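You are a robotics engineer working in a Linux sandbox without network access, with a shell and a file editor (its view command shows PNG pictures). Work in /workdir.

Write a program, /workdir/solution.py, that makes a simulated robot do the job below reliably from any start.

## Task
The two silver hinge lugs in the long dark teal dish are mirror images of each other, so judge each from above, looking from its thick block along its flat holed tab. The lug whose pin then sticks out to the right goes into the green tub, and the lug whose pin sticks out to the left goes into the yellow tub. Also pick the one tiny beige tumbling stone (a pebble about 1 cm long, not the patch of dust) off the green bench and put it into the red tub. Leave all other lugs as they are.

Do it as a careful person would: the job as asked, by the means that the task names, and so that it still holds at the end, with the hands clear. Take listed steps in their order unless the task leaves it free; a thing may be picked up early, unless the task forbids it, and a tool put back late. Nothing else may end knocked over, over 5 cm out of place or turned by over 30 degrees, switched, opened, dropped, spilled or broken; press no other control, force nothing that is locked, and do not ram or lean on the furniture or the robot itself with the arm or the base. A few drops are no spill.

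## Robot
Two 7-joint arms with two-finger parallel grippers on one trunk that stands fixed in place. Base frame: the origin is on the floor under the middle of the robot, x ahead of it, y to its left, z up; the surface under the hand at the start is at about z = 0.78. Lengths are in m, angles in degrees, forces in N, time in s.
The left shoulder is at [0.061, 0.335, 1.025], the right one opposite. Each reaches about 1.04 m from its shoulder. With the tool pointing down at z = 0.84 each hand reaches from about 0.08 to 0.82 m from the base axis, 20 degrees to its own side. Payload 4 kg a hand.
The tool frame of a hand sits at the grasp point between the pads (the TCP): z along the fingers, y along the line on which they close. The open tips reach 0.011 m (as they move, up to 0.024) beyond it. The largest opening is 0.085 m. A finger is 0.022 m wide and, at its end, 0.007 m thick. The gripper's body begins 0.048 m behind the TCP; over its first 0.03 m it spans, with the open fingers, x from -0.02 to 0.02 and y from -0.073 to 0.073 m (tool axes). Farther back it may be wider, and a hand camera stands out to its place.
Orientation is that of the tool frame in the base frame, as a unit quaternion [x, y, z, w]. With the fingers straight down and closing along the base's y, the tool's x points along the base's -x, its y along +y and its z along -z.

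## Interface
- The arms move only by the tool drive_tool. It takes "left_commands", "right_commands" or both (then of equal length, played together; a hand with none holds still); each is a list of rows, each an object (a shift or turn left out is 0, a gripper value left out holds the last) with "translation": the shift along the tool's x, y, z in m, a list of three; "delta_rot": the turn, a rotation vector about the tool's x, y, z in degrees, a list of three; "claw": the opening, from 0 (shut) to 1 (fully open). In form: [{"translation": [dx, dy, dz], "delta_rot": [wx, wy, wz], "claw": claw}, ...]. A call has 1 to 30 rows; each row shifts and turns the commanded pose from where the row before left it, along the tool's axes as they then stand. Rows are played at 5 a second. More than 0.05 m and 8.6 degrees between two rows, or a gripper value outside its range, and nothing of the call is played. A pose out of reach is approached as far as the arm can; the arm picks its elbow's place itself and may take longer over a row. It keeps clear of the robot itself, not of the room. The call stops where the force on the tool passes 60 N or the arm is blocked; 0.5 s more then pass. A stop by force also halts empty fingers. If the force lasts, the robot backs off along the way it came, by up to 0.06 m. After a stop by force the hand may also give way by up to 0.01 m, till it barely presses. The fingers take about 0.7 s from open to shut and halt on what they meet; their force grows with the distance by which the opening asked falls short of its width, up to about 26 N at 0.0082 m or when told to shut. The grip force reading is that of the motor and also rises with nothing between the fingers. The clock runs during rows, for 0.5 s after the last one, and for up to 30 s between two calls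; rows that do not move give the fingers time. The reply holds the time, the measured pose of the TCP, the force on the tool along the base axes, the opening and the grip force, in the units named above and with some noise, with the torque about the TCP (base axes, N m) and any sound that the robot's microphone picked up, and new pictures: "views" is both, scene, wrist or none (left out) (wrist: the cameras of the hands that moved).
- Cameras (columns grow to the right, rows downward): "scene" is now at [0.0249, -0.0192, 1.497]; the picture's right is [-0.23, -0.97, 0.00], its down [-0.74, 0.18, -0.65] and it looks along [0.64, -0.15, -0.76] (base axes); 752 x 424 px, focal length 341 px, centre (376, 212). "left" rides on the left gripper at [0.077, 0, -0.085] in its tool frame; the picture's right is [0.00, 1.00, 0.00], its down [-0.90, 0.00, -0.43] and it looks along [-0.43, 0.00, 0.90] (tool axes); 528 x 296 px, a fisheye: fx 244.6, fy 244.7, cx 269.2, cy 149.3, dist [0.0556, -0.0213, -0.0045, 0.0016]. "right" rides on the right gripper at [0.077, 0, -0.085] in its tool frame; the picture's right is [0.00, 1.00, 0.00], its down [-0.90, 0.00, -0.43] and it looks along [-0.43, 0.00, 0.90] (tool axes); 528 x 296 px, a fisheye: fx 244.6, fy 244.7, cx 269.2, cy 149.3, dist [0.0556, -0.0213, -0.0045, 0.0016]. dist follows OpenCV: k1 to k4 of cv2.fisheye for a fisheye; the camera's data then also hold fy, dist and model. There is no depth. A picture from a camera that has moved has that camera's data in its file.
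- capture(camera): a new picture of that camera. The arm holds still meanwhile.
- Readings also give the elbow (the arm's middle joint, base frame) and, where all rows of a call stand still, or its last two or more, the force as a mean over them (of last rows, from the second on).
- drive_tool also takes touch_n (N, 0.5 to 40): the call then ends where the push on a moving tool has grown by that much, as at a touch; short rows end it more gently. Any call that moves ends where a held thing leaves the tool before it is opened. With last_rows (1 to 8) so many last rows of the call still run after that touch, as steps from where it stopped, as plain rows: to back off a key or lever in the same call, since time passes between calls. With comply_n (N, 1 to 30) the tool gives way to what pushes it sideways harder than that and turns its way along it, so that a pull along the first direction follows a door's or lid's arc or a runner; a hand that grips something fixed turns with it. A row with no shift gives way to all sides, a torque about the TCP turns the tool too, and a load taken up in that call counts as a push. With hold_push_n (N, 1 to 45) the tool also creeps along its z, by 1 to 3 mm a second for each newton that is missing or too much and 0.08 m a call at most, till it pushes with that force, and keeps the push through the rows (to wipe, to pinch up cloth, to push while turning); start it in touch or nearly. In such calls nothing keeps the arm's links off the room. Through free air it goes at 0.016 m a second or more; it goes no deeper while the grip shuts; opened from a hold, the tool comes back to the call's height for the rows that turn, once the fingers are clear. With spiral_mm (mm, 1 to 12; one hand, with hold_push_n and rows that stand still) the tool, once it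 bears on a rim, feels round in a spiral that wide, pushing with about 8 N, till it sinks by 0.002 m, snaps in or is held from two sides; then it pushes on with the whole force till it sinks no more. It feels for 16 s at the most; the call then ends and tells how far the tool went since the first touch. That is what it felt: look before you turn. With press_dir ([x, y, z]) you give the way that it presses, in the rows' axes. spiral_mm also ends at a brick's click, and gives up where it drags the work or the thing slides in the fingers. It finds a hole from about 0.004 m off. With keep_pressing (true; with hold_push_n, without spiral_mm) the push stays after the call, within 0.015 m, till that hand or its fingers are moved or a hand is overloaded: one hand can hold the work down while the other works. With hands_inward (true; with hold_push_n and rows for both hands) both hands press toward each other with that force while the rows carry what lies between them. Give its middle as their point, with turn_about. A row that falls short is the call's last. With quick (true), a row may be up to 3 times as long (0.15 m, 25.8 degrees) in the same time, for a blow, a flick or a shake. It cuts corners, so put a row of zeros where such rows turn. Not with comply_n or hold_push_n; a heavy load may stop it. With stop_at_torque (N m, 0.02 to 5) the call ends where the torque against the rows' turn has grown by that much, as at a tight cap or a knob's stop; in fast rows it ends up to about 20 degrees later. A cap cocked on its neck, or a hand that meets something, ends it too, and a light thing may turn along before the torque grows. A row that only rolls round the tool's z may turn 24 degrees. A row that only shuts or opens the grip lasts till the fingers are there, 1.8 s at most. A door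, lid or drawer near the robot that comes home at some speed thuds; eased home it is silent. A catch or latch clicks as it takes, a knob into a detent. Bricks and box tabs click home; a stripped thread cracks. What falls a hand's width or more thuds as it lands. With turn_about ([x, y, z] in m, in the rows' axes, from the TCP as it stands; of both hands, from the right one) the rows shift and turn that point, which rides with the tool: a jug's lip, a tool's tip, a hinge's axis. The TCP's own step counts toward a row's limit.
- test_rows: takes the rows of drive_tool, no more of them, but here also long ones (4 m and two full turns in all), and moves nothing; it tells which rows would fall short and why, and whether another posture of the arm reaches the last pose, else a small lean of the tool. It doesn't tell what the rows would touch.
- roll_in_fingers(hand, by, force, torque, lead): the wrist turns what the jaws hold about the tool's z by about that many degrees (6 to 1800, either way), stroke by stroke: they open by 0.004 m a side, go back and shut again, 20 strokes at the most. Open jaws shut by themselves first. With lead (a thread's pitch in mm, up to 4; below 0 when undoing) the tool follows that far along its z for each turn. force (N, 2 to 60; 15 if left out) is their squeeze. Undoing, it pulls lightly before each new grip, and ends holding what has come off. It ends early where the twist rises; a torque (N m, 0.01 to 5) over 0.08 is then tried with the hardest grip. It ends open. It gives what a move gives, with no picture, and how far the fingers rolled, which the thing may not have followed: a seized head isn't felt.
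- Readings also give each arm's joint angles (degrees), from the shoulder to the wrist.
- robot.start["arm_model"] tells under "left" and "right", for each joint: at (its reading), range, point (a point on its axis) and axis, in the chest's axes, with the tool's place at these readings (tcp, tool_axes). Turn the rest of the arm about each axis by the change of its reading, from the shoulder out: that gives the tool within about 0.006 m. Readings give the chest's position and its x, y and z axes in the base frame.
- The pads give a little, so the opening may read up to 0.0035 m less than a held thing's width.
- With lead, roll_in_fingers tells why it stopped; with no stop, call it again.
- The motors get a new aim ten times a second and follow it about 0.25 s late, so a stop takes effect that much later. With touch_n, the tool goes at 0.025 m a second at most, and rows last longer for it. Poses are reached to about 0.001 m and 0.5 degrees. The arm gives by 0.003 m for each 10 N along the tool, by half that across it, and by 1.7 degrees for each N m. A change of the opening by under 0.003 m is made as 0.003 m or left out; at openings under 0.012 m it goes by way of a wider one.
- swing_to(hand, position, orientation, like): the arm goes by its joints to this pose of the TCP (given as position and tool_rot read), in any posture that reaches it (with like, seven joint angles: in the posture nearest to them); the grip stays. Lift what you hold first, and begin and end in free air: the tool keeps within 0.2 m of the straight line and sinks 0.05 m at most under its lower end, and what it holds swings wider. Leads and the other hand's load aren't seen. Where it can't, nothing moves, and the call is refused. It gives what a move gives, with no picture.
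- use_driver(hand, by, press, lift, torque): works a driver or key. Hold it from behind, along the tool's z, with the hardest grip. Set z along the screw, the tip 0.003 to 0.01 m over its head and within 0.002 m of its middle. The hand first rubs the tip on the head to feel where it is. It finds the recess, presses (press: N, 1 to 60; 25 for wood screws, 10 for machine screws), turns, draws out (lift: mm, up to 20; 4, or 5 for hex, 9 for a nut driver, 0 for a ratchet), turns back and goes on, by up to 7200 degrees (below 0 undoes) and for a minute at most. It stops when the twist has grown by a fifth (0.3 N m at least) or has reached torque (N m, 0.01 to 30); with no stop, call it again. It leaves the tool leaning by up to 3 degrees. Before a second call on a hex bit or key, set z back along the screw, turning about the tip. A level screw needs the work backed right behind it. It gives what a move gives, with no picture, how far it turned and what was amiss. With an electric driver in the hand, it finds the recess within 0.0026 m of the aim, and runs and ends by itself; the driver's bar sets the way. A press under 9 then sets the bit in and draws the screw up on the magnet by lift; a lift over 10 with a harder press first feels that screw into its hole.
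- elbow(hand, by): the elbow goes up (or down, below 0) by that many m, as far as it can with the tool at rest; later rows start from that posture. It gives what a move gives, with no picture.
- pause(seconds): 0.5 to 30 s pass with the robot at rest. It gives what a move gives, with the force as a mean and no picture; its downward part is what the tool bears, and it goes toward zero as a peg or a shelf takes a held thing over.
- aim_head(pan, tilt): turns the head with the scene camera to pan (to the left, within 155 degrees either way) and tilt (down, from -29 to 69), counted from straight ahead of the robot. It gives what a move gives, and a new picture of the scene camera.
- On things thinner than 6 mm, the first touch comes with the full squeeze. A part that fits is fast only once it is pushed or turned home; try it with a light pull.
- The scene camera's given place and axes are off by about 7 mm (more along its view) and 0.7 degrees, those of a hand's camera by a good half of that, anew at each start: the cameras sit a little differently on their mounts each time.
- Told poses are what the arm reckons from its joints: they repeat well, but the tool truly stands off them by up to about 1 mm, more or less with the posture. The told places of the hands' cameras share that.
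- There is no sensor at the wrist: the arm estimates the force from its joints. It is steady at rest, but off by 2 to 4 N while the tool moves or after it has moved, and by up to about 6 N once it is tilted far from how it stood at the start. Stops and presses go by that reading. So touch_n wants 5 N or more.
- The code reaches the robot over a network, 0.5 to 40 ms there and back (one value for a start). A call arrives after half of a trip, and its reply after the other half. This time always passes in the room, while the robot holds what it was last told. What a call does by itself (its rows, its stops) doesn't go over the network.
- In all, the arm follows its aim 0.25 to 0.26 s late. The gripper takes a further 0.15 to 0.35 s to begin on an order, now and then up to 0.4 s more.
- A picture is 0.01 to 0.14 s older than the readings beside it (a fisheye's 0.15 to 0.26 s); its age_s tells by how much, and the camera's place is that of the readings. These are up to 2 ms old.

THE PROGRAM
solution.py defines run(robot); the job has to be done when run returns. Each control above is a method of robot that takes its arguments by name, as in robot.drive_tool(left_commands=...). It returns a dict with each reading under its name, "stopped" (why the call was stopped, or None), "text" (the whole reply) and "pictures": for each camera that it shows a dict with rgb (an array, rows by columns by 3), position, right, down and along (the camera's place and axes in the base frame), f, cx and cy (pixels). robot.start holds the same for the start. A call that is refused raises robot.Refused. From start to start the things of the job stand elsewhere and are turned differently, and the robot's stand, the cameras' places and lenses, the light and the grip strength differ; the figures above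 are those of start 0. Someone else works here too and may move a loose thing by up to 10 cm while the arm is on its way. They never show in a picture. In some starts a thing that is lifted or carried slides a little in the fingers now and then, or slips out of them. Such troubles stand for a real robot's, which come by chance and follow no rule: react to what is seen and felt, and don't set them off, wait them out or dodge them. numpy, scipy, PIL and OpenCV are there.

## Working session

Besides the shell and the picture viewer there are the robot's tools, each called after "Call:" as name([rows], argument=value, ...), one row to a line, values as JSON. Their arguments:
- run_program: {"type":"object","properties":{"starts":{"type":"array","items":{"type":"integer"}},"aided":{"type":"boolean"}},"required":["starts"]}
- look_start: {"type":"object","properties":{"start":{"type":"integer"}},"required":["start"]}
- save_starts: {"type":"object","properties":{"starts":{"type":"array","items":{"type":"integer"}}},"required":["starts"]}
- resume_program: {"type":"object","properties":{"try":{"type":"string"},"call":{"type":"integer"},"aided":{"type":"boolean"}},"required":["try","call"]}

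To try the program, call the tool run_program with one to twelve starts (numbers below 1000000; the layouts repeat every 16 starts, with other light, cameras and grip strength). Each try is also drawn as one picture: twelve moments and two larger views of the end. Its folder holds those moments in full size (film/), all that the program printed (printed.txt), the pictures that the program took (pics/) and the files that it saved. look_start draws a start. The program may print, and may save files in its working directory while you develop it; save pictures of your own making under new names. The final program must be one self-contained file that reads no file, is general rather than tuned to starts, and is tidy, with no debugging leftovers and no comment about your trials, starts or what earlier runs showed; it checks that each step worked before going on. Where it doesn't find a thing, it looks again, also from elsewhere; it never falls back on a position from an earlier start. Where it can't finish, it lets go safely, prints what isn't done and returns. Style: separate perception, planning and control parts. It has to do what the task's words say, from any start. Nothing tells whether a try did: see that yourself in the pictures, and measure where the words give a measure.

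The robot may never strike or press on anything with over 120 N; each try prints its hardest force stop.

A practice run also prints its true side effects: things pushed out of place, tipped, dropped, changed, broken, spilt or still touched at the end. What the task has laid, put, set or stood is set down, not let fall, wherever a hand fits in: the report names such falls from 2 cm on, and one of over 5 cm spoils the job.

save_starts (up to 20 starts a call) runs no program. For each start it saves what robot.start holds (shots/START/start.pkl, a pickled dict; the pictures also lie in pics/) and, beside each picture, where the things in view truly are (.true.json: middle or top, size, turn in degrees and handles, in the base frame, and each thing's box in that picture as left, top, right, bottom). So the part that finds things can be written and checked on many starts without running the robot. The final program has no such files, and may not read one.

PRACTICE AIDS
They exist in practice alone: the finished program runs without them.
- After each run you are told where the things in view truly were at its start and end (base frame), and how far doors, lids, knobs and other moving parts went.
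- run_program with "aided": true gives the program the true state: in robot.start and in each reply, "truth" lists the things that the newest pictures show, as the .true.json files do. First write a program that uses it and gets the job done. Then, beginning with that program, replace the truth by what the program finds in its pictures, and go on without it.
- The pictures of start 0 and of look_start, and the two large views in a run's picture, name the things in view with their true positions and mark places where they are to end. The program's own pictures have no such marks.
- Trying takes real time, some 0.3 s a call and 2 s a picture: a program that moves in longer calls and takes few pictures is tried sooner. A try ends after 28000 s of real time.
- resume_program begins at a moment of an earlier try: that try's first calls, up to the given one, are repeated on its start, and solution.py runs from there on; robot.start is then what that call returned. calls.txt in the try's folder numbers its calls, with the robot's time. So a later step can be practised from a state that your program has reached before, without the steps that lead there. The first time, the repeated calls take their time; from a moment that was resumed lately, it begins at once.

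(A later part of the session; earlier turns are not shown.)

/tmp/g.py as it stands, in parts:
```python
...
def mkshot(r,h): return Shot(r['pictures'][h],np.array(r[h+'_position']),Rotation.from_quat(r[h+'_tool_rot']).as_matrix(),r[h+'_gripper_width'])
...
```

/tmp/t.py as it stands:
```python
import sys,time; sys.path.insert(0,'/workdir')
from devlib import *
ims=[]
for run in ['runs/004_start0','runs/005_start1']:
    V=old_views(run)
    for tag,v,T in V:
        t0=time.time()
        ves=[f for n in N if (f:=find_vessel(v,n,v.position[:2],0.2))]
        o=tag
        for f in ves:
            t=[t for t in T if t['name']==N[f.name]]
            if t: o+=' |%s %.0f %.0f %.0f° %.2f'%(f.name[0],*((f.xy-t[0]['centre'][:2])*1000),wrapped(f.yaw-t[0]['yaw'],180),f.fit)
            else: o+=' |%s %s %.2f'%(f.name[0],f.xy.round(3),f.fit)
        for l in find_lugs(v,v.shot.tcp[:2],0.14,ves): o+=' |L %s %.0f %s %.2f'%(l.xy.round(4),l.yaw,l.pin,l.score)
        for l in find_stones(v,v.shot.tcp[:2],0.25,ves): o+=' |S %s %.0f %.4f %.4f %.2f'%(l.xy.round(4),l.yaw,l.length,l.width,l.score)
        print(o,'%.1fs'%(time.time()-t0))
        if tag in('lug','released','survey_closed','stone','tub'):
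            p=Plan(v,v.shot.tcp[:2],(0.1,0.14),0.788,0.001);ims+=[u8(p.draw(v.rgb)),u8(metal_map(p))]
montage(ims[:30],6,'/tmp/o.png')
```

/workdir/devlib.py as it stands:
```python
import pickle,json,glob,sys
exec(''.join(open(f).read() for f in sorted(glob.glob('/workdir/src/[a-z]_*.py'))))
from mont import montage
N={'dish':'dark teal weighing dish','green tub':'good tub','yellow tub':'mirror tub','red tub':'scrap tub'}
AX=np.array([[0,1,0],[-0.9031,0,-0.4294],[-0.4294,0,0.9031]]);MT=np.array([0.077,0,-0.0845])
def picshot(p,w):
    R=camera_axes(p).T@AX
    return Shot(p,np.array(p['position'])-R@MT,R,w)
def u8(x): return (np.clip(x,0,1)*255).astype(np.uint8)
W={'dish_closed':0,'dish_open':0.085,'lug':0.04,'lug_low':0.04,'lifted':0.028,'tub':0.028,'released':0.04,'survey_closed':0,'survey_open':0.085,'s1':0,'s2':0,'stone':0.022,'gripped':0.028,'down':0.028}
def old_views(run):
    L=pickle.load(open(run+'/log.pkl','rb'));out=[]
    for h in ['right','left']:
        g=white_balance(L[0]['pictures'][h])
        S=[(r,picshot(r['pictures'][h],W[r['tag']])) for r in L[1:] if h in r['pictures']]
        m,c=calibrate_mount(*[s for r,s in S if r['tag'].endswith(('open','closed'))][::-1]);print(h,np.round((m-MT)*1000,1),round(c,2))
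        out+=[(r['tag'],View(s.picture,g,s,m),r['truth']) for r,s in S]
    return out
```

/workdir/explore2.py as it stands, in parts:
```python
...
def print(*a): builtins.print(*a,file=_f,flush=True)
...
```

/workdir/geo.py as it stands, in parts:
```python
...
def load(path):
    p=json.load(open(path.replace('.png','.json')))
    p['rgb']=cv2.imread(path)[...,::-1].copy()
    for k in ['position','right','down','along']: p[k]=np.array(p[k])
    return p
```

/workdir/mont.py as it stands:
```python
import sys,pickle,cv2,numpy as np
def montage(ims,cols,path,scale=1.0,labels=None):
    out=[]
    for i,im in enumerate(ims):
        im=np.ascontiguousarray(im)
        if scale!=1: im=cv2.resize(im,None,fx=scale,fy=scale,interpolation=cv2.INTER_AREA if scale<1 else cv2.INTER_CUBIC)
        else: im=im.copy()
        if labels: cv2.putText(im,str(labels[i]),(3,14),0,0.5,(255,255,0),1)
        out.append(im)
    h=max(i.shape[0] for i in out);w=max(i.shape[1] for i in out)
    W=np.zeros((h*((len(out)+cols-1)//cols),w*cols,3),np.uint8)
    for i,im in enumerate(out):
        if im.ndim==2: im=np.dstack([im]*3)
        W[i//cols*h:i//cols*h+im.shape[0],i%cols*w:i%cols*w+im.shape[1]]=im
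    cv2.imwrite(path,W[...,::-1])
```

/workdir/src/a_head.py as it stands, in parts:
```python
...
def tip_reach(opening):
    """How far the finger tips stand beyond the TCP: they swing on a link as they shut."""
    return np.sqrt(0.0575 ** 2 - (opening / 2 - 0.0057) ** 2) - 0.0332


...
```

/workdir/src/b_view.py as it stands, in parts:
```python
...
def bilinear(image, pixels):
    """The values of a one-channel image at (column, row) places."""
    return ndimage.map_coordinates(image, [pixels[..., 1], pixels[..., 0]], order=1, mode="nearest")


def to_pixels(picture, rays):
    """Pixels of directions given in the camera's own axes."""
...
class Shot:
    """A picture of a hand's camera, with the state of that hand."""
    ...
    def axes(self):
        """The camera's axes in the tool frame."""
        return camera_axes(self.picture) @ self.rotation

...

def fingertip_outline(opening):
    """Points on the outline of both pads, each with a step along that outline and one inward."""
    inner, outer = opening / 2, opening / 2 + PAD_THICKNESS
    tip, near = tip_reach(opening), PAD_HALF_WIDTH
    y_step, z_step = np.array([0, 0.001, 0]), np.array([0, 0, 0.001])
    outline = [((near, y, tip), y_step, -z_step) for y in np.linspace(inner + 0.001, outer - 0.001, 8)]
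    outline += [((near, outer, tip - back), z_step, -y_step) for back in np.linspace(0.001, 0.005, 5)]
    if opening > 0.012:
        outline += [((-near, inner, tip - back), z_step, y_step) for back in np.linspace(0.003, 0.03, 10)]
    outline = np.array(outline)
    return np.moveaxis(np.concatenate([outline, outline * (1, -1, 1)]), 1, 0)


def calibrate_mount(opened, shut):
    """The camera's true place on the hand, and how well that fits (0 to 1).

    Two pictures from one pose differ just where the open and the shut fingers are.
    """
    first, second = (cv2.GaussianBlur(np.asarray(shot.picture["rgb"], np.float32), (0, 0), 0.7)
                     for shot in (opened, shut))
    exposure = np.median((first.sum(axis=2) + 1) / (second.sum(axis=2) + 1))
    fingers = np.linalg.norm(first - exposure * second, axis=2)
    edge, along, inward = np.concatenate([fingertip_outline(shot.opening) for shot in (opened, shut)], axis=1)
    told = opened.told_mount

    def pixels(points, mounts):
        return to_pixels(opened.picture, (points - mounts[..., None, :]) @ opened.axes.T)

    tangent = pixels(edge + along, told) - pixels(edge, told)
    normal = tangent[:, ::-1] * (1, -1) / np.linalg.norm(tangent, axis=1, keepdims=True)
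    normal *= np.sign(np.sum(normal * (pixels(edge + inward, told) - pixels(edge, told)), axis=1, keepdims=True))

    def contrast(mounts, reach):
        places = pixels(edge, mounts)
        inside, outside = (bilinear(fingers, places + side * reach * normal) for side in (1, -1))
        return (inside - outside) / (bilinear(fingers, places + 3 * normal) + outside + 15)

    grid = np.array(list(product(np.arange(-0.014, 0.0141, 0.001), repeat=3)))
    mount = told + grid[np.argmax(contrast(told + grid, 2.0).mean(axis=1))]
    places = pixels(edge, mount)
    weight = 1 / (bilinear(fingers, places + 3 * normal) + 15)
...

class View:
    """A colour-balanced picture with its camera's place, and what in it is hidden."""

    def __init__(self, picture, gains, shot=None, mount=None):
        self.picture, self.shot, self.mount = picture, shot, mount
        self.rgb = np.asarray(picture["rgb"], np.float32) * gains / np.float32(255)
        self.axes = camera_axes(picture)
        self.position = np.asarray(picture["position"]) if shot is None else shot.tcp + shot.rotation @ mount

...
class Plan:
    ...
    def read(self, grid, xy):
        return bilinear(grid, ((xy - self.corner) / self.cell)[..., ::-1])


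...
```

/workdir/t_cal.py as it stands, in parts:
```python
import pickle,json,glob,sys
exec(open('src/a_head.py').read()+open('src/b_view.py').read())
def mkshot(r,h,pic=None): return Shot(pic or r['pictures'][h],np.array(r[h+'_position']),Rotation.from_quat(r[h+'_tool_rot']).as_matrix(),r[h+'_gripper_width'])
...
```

View /tmp/o.png

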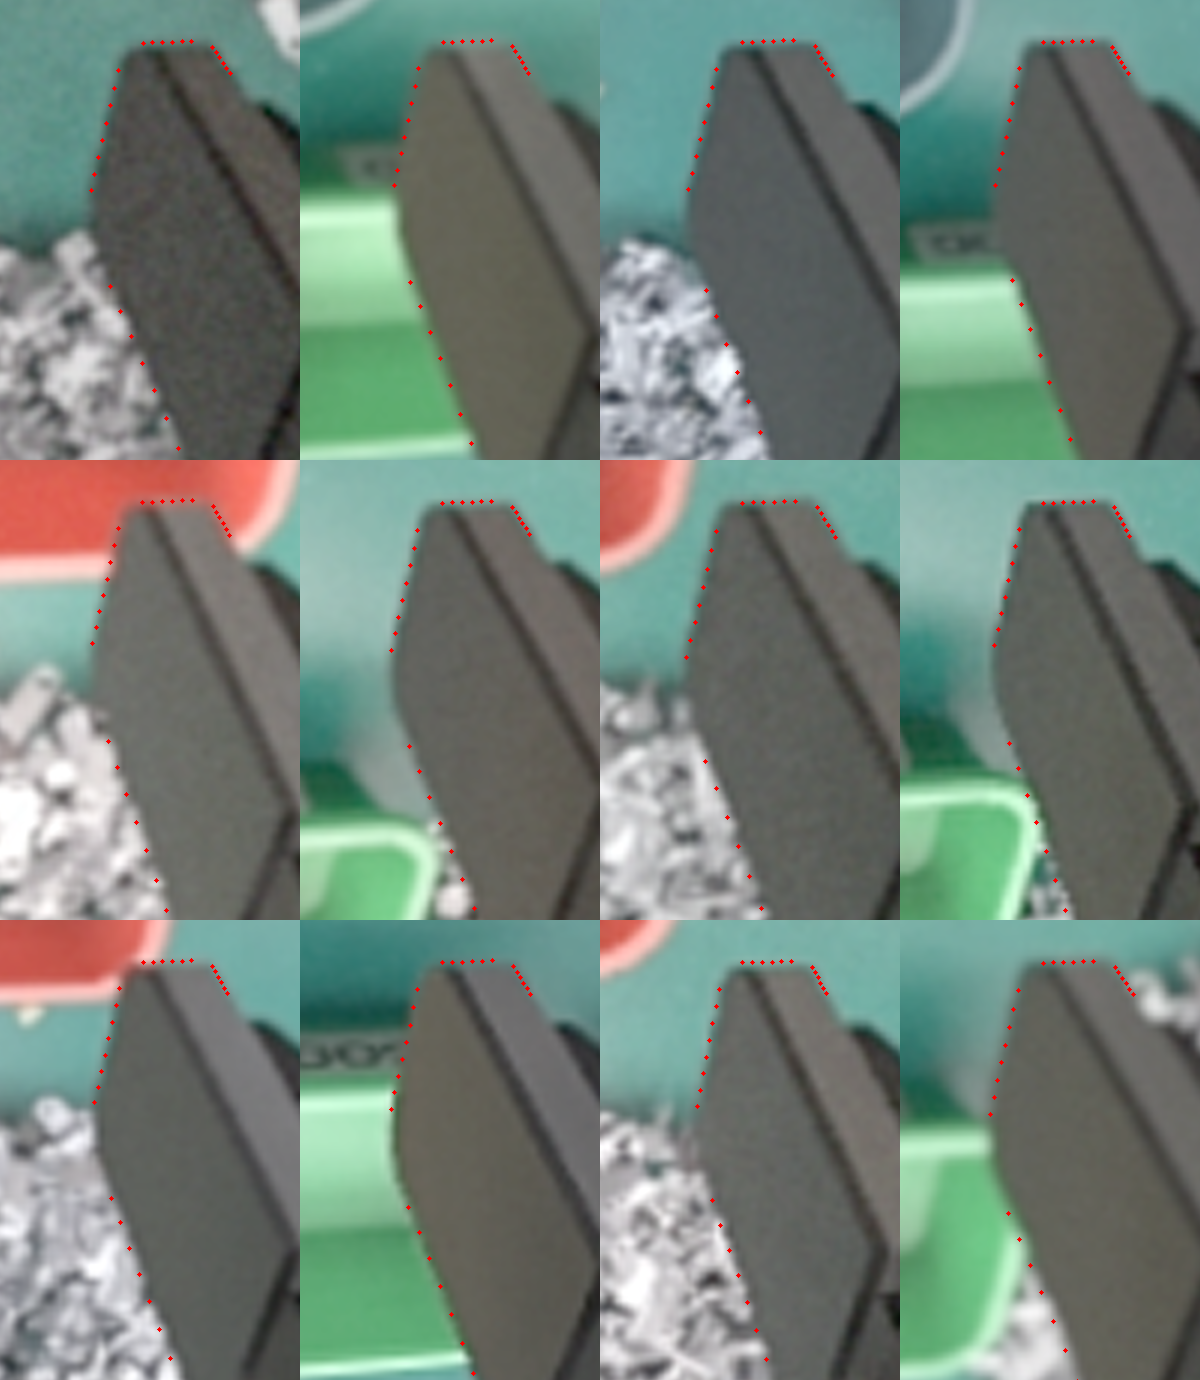

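```bash
cd /workdir && python - <<'E'
s=open('src/b_view.py').read()
a=s.index('def fingertip_outline');b=s.index('class View:')
s=s[:a]+'''def fingertip_outline(opening):
    """Points on the outline of both open pads, each with a step along that outline and one inward."""
    inner, half, tip = opening / 2 - 0.0005, 0.0098, tip_reach(opening)
    x_step, y_step, z_step = 0.001 * np.eye(3)
    outline = [((half, inner + y, tip), y_step, -z_step) for y in np.linspace(0.0015, 0.006, 6)]
    outline += [((half, inner + 0.008, tip - back), z_step, -y_step) for back in np.linspace(0.001, 0.005, 6)]
    outline += [((x, inner, tip), x_step, y_step) for x in np.linspace(-0.006, 0.007, 8)]
    outline += [((-half, inner, tip - back), z_step, y_step) for back in np.linspace(0.008, 0.03, 8)]
    outline = np.array(outline)
    return np.moveaxis(np.concatenate([outline, outline * (1, -1, 1)]), 1, 0)


def calibrate_mount(shot):
    """The camera's true place on the hand, from the dark open fingers, and the misfit in pixels."""
    brightness = cv2.GaussianBlur(np.asarray(shot.picture["rgb"], np.float32).mean(axis=2), (0, 0), 0.6)
    edge, along, inward = fingertip_outline(shot.opening)
    told = shot.told_mount

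    def pixels(points, shift):
        return to_pixels(shot.picture, (points - told - shift[..., None, :] / 1000) @ shot.axes.T)

    none = np.zeros(3)
    tangent = pixels(edge + along, none) - pixels(edge, none)
    normal = tangent[:, ::-1] * (1, -1) / np.linalg.norm(tangent, axis=1, keepdims=True)
    normal *= np.sign(np.sum(normal * (pixels(edge, none) - pixels(edge + inward, none)), axis=1, keepdims=True))

    shifts = np.array(list(product(range(-12, 13), range(-12, 13), range(-18, 19))), float)
    places = pixels(edge, shifts)
    inside, outside = bilinear(brightness, places - 2 * normal), bilinear(brightness, places + 2 * normal)
    shift = shifts[np.argmax(((outside - inside) / (outside + inside + 10)).mean(axis=1))]

    across = np.linspace(-3, 3, 25)
    for _ in range(3):
        places = pixels(edge, shift)
        profiles = bilinear(brightness, places[:, None] + across[:, None] * normal[:, None])
        rise = np.maximum(np.gradient(profiles, axis=1), 0) ** 2 + 1e-6
        seen = places + normal * (rise @ across / rise.sum(axis=1))[:, None]
        result = optimize.least_squares(lambda shift: np.sum((pixels(edge, shift) - seen) * normal, axis=1),
                                        shift, loss="soft_l1", f_scale=0.3)
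        shift = result.x
    return told + shift / 1000, float(np.abs(result.fun).mean())


'''+s[b:]
open('src/b_view.py','w').write(s)
s=open('devlib.py').read()
s=s.replace("m,c=calibrate_mount(*[s for r,s in S if r['tag'].endswith(('open','closed'))][::-1]);print(h,np.round((m-MT)*1000,1),round(c,2))","m,c=calibrate_mount([s for r,s in S if r['tag'].endswith('open')][0]);m,c0=(m0:=m,calibrate_mount(mkshot(L[0],h)))[1];print(h,np.round((m0-MT)*1000,1),round(c,2),np.round((m-MT)*1000,1),round(c0,2))")
s+="def mkshot(r,h): return Shot(r['pictures'][h],np.array(r[h+'_position']),Rotation.from_quat(r[h+'_tool_rot']).as_matrix(),r[h+'_gripper_width'])\n"
open('devlib.py','w').write(s)
E
python /tmp/t.py; python - <<'E'
import sys; sys.path.insert(0,'/workdir')
from devlib import *
import time;t=time.time()
R=[calibrate_mount(mkshot(pickle.load(open(f'/workdir/shots/{s}/start.pkl','rb')),h)) for s in range(16) for h in ('left','right')]
M=np.array([r[0]-MT for r in R])*1000;print(M.mean(0),M.std(0),np.round([r[1] for r in R],2),(time.time()-t)/32)
E
```

```text
right [ 0.8 -0.1 -3.2] 0.24 [ 0.9 -0.1 -3.6] 0.46
left [-1.9 -4.3 -2.6] 0.57 [-2.1 -4.2 -2.6] 0.26
dish_closed |d -2 0 -0° 0.89 |g 1 4 1° 0.87 |L [ 0.6094 -0.3112] -93 right 0.96 |L [ 0.6081 -0.3709] -89 left 0.95 0.7s
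dish_open |d -2 0 -0° 0.90 |g 0 -0 0° 0.56 |y -4 -2 1° 0.86 |L [ 0.609  -0.3112] -92 right 0.96 |L [ 0.608  -0.3713] -89 left 0.96 0.6s
lug |d -2 0 -0° 0.86 |L [ 0.6096 -0.3115] -91 right 0.98 |L [ 0.6084 -0.3716] -88 left 0.96 0.5s
lug_low |d -3 1 -0° 0.82 |L [ 0.6089 -0.3122] -91 right 0.96 |L [ 0.6075 -0.371 ] -92 left 0.97 0.4s
gripped |d 3 4 -4° 0.53 |L [ 0.6093 -0.3121] -92 right 0.88 |L [ 0.6081 -0.3704] -93 left 0.97 |L [ 0.607  -0.3584] 151 None 0.65 0.5s
lifted |d -3 1 0° 0.84 |L [ 0.6086 -0.3712] -90 left 0.98 0.3s
tub |d 2 6 -0° 0.94 |y 13 1 1° 0.78 |L [ 0.7001 -0.2564] -97 right 0.96 |L [ 0.821  -0.2123] -171 None 0.48 0.6s
down |g -5 0 -0° 0.50 |L [ 0.6982 -0.2567] -94 right 0.98 0.3s
released |g -5 -2 -1° 0.91 |y 16 11 -17° 0.75 |L [ 0.6979 -0.2584] -96 right 0.98 0.4s
lug |d -3 -1 -0° 0.90 |g -3 3 -4° 0.52 |L [ 0.617  -0.5046] 179 None 0.58 |L [ 0.6088 -0.3712] -93 left 0.98 |L [ 0.6965 -0.2604] -97 right 0.89 0.7s
lug_low |d -2 -1 -0° 0.72 |L [ 0.6087 -0.3714] -90 left 0.98 0.6s
gripped |d 2 -3 1° 0.52 |L [ 0.6091 -0.3729] -91 left 0.91 0.4s
lifted |d -4 -1 -1° 0.82 |L [ 0.6188 -0.5039] 165 None 0.54 0.5s
tub |d -6 -3 -5° 0.80 |y -0 -3 0° 0.76 0.3s
down |y -3 -3 0° 0.50 |L [ 0.7936 -0.4459] -23 left 0.88 0.4s
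released |d -10 -1 -5° 0.76 |y -0 -5 -0° 0.73 |L [ 0.7924 -0.4492] -25 left 0.96 0.4s
survey_closed |r -1 2 -1° 0.81 |L [0.655  0.3764] 35 left 0.79 |L [0.7371 0.3226] 87 None 0.67 |S [0.6053 0.2716] 163 0.0092 0.0073 1.00 0.6s
survey_open |r -1 2 -1° 0.81 |L [0.6214 0.3853] 95 None 0.65 |L [0.6547 0.3756] 35 left 0.82 |L [0.7355 0.2604] -28 right 0.85 |S [0.605 0.271] 163 0.0092 0.0076 1.00 0.6s
s1 |r 3 0 0° 0.88 |L [0.7418 0.1994] -145 left 0.72 |S [0.6058 0.2715] 157 0.0097 0.0077 1.00 0.4s
stone |r 1 0 -1° 0.92 |L [0.6546 0.3762] 34 left 0.84 |S [0.6048 0.2711] 159 0.0099 0.0073 1.00 0.4s
right [ 0.4  1.1 -5. ] 0.21 [ 0.5  0.9 -5.5] 0.17
left [ 0.2 -1.5  2.6] 0.61 [-0.  -1.3  2.9] 0.24
dish_closed |d -1 -0 0° 0.93 |g 1 4 2° 0.87 |L [ 0.6097 -0.2617] -92 right 0.97 |L [ 0.6093 -0.3216] -90 left 0.97 |L [ 0.7469 -0.3634] 80 None 0.51 0.8s
dish_open |d -2 -1 0° 0.93 |g -0 -0 0° 0.53 |y 2 -1 -4° 0.86 |L [ 0.6096 -0.262 ] -92 right 0.96 |L [ 0.6089 -0.3218] -89 left 0.96 0.9s
lug |d -1 0 0° 0.91 |L [ 0.6104 -0.2618] -90 right 0.97 |L [ 0.61   -0.3219] -88 left 0.96 0.6s
lug_low |d -2 1 0° 0.85 |L [ 0.6099 -0.262 ] -91 right 0.96 |L [ 0.6089 -0.3218] -88 left 0.97 0.5s
lifted |d -3 -0 0° 0.85 |L [ 0.6084 -0.3223] -88 left 0.98 |S [ 0.5005 -0.1522] 90 0.0080 0.0030 0.24 0.5s
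tub |g 0 2 0° 0.84 |y 12 4 -12° 0.68 0.5s
released |g -3 1 0° 0.87 |y 7 4 -12° 0.69 |L [ 0.7692 -0.1199] -91 right 0.96 0.5s
lug |d -2 -1 -0° 0.88 |g -4 2 -2° 0.55 |L [ 0.61   -0.3213] -90 left 0.98 0.4s
lug_low |d -2 -1 0° 0.84 |L [ 0.6099 -0.3214] -90 left 0.98 0.5s
lifted |d -2 0 -0° 0.86 |L [ 0.6179 -0.4552] -180 None 0.53 0.4s
tub |g 1 3 -3° 0.77 |y -3 2 -0° 0.87 0.3s
released |g 3 3 -3° 0.76 |y -3 2 -0° 0.90 |L [ 0.7904 -0.3427] -96 left 0.95 0.4s
survey_closed |r -1 2 -0° 0.82 |L [0.6548 0.4256] 35 left 0.83 |L [0.7334 0.3401] 89 None 0.61 |S [0.6614 0.2745] 128 0.0096 0.0072 1.00 |S [0.7319 0.4867] 88 0.0060 0.0030 0.26 0.5s
survey_open |r -0 1 0° 0.82 |L [0.6551 0.4256] 35 left 0.85 |S [0.6616 0.2747] 113 0.0095 0.0073 1.00 |S [0.5188 0.5364] 93 0.0140 0.0051 0.22 |S [0.6768 0.1188] -163 0.0073 0.0035 0.17 0.4s
s1 |r 4 1 0° 0.88 |S [0.662  0.2743] 132 0.0095 0.0074 1.00 |S [0.7359 0.5049] 0 0.0050 0.0030 0.35 |S [0.7253 0.2423] 54 0.0076 0.0034 0.30 0.2s
stone |r 4 2 -0° 0.71 |S [0.662  0.2749] 128 0.0096 0.0076 1.00 |S [0.671  0.4379] 121 0.0082 0.0034 0.27 |S [0.7174 0.1463] 157 0.0051 0.0038 0.17 0.2s
[-0.217161    0.11282483  0.26128026] [2.2313105  1.83928957 4.34124333] [0.26 0.46 0.24 0.17 0.32 0.25 0.4  0.3  0.35 0.37 0.35 0.32 0.44 0.27
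 0.47 0.32 0.24 0.31 0.63 0.49 0.53 0.25 0.37 0.21 0.35 0.43 0.39 0.45
 0.49 0.25 0.25 0.33] 0.1988469660282135
```

```bash
cd /workdir && python - <<'E'
import pickle,numpy as np
for s in range(16):
    d=pickle.load(open(f'shots/{s}/start.pkl','rb'))
    print(s,d['chest position'],d['left_position'],d['left_joint angles'][6],d['right_position'],d['right_joint angles'][6],d['left_tool_rot'],d['right_tool_rot'],d['left_gripper_width'])
print(d.keys());m=d['arm_model']['right'];print(m.keys());print({k:(v if k!='joints' else v[-1]) for k,v in m.items()})
E
cat runs/007_start5/out.txt | cut -c1-220 | head -40; grep -h -A3 "left the tool" runs/004_start0/printed.txt | cut -c1-250 | head
```

```text
0 [-0.0001, -0.0, 1.0247] [0.4484, 0.1012, 1.1026] 142.1 [0.4906, -0.3543, 1.0856] -153.6 [0.0, 1.0, 0.0, 0.0] [0.0, 1.0, 0.0, 0.0] 0.0851
1 [0.0001, -0.0001, 1.0249] [0.4387, 0.1381, 1.0877] 142.5 [0.4582, -0.2923, 1.0848] 140.5 [0.0, 1.0, 0.0, 0.0] [0.003, 1.0, 0.0, 0.0] 0.0851
2 [-0.0, 0.0001, 1.0247] [0.4477, 0.1079, 1.0737] 142.9 [0.418, -0.192, 1.092] 142.4 [0.0, 1.0, -0.001, 0.0] [0.0, 1.0, 0.001, 0.0] 0.0852
3 [-0.0001, 0.0001, 1.0248] [0.4358, 0.1483, 1.1032] 146.5 [0.4253, -0.1743, 1.0849] 142.4 [0.0, 1.0, 0.0, 0.0] [0.0, 1.0, 0.0, 0.0] 0.0851
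4 [-0.0001, -0.0, 1.025] [0.3703, 0.066, 1.1427] 134.9 [0.4783, -0.2596, 1.0551] 139.5 [0.0, 1.0, 0.0, 0.0] [0.0, 1.0, -0.001, 0.0] 0.0853
5 [0.0001, 0.0002, 1.0247] [0.4233, 0.1805, 1.0967] 147.4 [0.4176, -0.1929, 1.1129] 142.5 [0.0, 1.0, 0.0, 0.001] [0.0, 1.0, 0.001, 0.001] 0.0852
6 [0.0, 0.0001, 1.0248] [0.3592, 0.1121, 1.15] 142.4 [0.4718, -0.2703, 1.0554] 148.8 [0.0, 1.0, 0.0, 0.0] [0.001, 1.0, 0.0, 0.001] 0.0853
7 [-0.0001, 0.0001, 1.0249] [0.4408, 0.1309, 1.1225] 144.8 [0.4182, -0.1914, 1.1552] 150.8 [0.0, 1.0, 0.0, 0.0] [0.0, 1.0, 0.0, 0.0] 0.0851
8 [0.0, -0.0002, 1.0247] [0.4233, 0.1793, 1.1298] 148.4 [0.4292, -0.1665, 1.0822] 143.8 [0.0, 1.0, 0.0, 0.0] [0.001, 1.0, 0.0, 0.0] 0.0851
9 [-0.0, -0.0001, 1.0247] [0.4341, 0.1514, 1.0962] 147.7 [0.4765, -0.2623, 1.0664] 145.9 [0.0, 1.0, 0.0, 0.0] [0.0, 1.0, 0.0, 0.002] 0.0851
10 [0.0001, 0.0001, 1.0247] [0.4303, 0.1618, 1.1437] 149.6 [0.4147, -0.2001, 1.0964] 139.9 [0.0, 1.0, 0.0, 0.0] [0.001, 1.0, 0.002, 0.0] 0.0852
11 [-0.0, 0.0001, 1.0249] [0.4367, 0.1444, 1.0509] 147.0 [0.4085, -0.2102, 1.1321] 150.8 [0.001, 1.0, 0.0, 0.0] [0.0, 1.0, 0.0, 0.001] 0.0851
12 [0.0002, 0.0, 1.0249] [0.4401, 0.1324, 1.1184] 144.8 [0.4068, -0.2145, 1.0909] 140.6 [0.0, 1.0, 0.0, 0.0] [0.001, 1.0, 0.0, 0.001] 0.0853
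13 [0.0002, 0.0001, 1.0248] [0.4157, 0.197, 1.1498] 151.0 [0.4268, -0.1702, 1.0968] 144.2 [-0.001, 1.0, 0.0, 0.001] [0.0, 1.0, 0.0, -0.001] 0.0853
14 [0.0, -0.0001, 1.0248] [0.3694, 0.0696, 1.1314] 141.0 [0.4565, -0.295, 1.054] 143.0 [0.001, 1.0, -0.001, -0.001] [0.001, 1.0, 0.0, 0.0] 0.0852
15 [0.0001, -0.0, 1.0247] [0.4526, 0.0808, 1.1079] 141.0 [0.3893, -0.2456, 1.1251] 140.1 [0.0, 1.0, 0.0, 0.0] [0.0, 1.0, 0.001, 0.002] 0.0852
dict_keys(['stopped', 'text', 'time_s', 'left_position', 'left_tool_rot', 'left_wrist_force', 'left_torque', 'left_gripper_width', 'left_gripper_force', 'left_joint angles', 'left_elbow', 'right_position', 'right_tool_rot', 'right_wrist_force', 'right_torque', 'right_gripper_width', 'right_gripper_force', 'right_joint angles', 'right_elbow', 'chest position', 'chest axes', 'head pan, tilt', 'pictures', 'arm_model'])
dict_keys(['at', 'range', 'point', 'axis', 'slides', 'tcp', 'tool_axes'])
{'at': [-48.87, 22.12, -89.93, 86.97, 22.15, 92.55, 140.06], 'range': [[-175.0, 175.0], [-126.0, 126.0], [-175.0, 175.0], [2.0, 145.0], [-175.0, 175.0], [-117.0, 117.0], [-175.0, 175.0]], 'point': [[0.06, -0.33, -0.1284], [0.056, -0.3335, 0.0], [0.1033, -0.3974, 0.1949], [0.1515, -0.4526, 0.3922], [0.3072, -0.3145, 0.4047], [0.3883, -0.2465, 0.4098], [0.3887, -0.2459, 0.2424]], 'axis': [[0.0, 0.0, 1.0], [0.7532, 0.6578, 0.0], [-0.2477, 0.2836, -0.9264], [-0.6085, 0.6985, 0.3765], [-0.7659, -0.6411, -0.0485], [-0.6419, 0.7668, -0.0001], [-0.0032, -0.0025, 1.0]], 'slides': [False, False, False, False, False, False, False], 'tcp': [0.3891, -0.2456, 0.1003], 'tool_axes': [[-1.0, 0.0002, -0.0032], [0.0002, 1.0, 0.0025], [0.0032, 0.0025, -1.0]]}
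 l [0.42 0.42 1.05] [0.4198, 0.4198, 1.0501] None 2.1 [0.4, -1.3, -0.2] 0.0852 0.1 None
 r [ 0.56   -0.2113  0.86  ] [0.56, -0.2105, 0.8601] None 4.7 [0.4, 0.1, -2.0] 0.022 0.1 None
 r [ 0.56   -0.2113  0.8161] [0.5597, -0.2115, 0.8161] None 6.0 [0.1, 0.0, -1.1] 0.022 0.1 None
touch r [ 0.56   -0.2113  0.8051] [0.5601, -0.2117, 0.8109] stopped in row 10 (right hand): the force on the tool changed by as much as was asked; the commanded pose now lies on the row's line, as far along as the tool g
tab top 0.786844781897193
 r [ 0.56   -0.2113  0.8121] [0.56, -0.2116, 0.8119] None 9.4 [0.3, 0.6, -0.3] 0.022 0.0 None
grip r  [0.56, -0.2114, 0.812] None 10.7 [-0.2, -0.1, -0.8] 0.01 35.0 None
 r [ 0.56   -0.2113  0.88  ] [0.56, -0.2114, 0.8796] None 12.1 [0.1, 0.1, -2.1] 0.01 34.6 None
   moved hinge lug [0.555, -0.22, 0.86] -90.0 1
 r [ 0.45 -0.1   1.15] [0.4487, -0.0993, 1.1503] None 15.0 [0.1, -0.5, -1.6] 0.01 34.6 None
 r [0.3  0.03 1.33] [0.3012, 0.03, 1.3289] None 17.9 [1.7, 0.8, -4.0] 0.01 34.7 None
 r [0.3  0.03 1.33] [0.2994, 0.031, 1.3295] None 22.2 [0.8, 2.5, -1.9] 0.01 35.1 None
 r [0.3  0.03 1.33] [0.2997, 0.0294, 1.3304] None 23.4 [0.6, 2.2, -3.6] 0.01 34.4 None
 r [0.3  0.03 1.33] [0.3005, 0.0302, 1.3305] None 26.4 [0.7, 1.3, -2.6] 0.01 34.4 None
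 r [ 0.45 -0.25  1.15] [0.4499, -0.2502, 1.1516] None 29.6 [0.8, 0.9, -1.2] 0.01 34.7 None
 l [0.575 0.37  0.9  ] [0.5753, 0.3704, 0.8998] None 31.7 [0.3, 0.0, 1.5] 0.0204 0.1 None
   moved hinge lug [0.445, -0.259, 1.131] -90.0 0
{'name': 'tumbling stone', 'centre': [0.586, 0.382, 0.783], 'size': [0.01, 0.007, 0.006], 'yaw': 158.0, 'tilt': 0, 'foot_top_z': [0.78, 0.786]} -22.0 time_s: 31.7
left_position: [0.5753, 0.3704, 0.8998]
left_tool_rot: [-0.001, 1.0, -0.001, 0.001]
left_wrist_force: [0.3, 0.0, 1.5]
left_mean force: [0.23, 0.11, 0.96]
left_torque: [-0.15, 0.1, -0.01]
left_gripper_width: 0.0204
left_gripper_force: 0.1
left_joint angles: [-32.2, 45.9, -51.2, 83.4, 37.0, 68.3, 155.8]
left_elbow: [0.309, 0.4959, 1.3209]
right_position: [0.4499, -0.2499, 1.1513]
right_tool_rot: [0.001, 1.0, 0.0, 0.001]
right_wrist_force: [0.8, -0.3, -0.4]
right_mean force: [0.65, -0.4, -0.58]
right_torque: [-0.01, 0.13, -0.15]
right_gripper_width: 0.01
right_gripper_force: 34.8
right_joint angles: [-31.4, 22.5, -67.7, 72.7, 21.0, 97.7, 148.3]
right_elbow: [0.1879, -0.419, 1.4161]
left joints allow a turn about the tool's z of: [30.0, -360.0]
chest position: [0.0001, 0.0002, 1.0247]
chest axes: [[1.0, 0.0, 0.0], [0.0, 1.0, 0.0], [0.0, 0.0, 1.0]]
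head pan, tilt: [0.0, 35.0]
 r [ 0.768  -0.1804  0.8869] [0.7145, -0.2274, 0.8848] stopped in row 7 (right hand): the held thing left the tool; the commanded pose is now the measured one 16.9 [-2.1, -1.3, 2.4] 0.0 18.3 None
   moved hinge lug [0.693, -0.266, 0.788] -95.0 0
 r [ 0.768  -0.1804  0.8189] [0.7677, -0.18, 0.8186] None 18.8 [-0.9, -0.4, 1.3] 0.0 18.9 None
touch r [ 0.768  -0.1804  0.7989] [0.768, -0.1804, 0.8088] stopped in row 10 (right hand): the force on the tool changed by as much as was asked; the commanded pose now lies on the row's line, as far along as the tool got 21.4 [-1.0, -0.3, 3.7] 0.0 1
```

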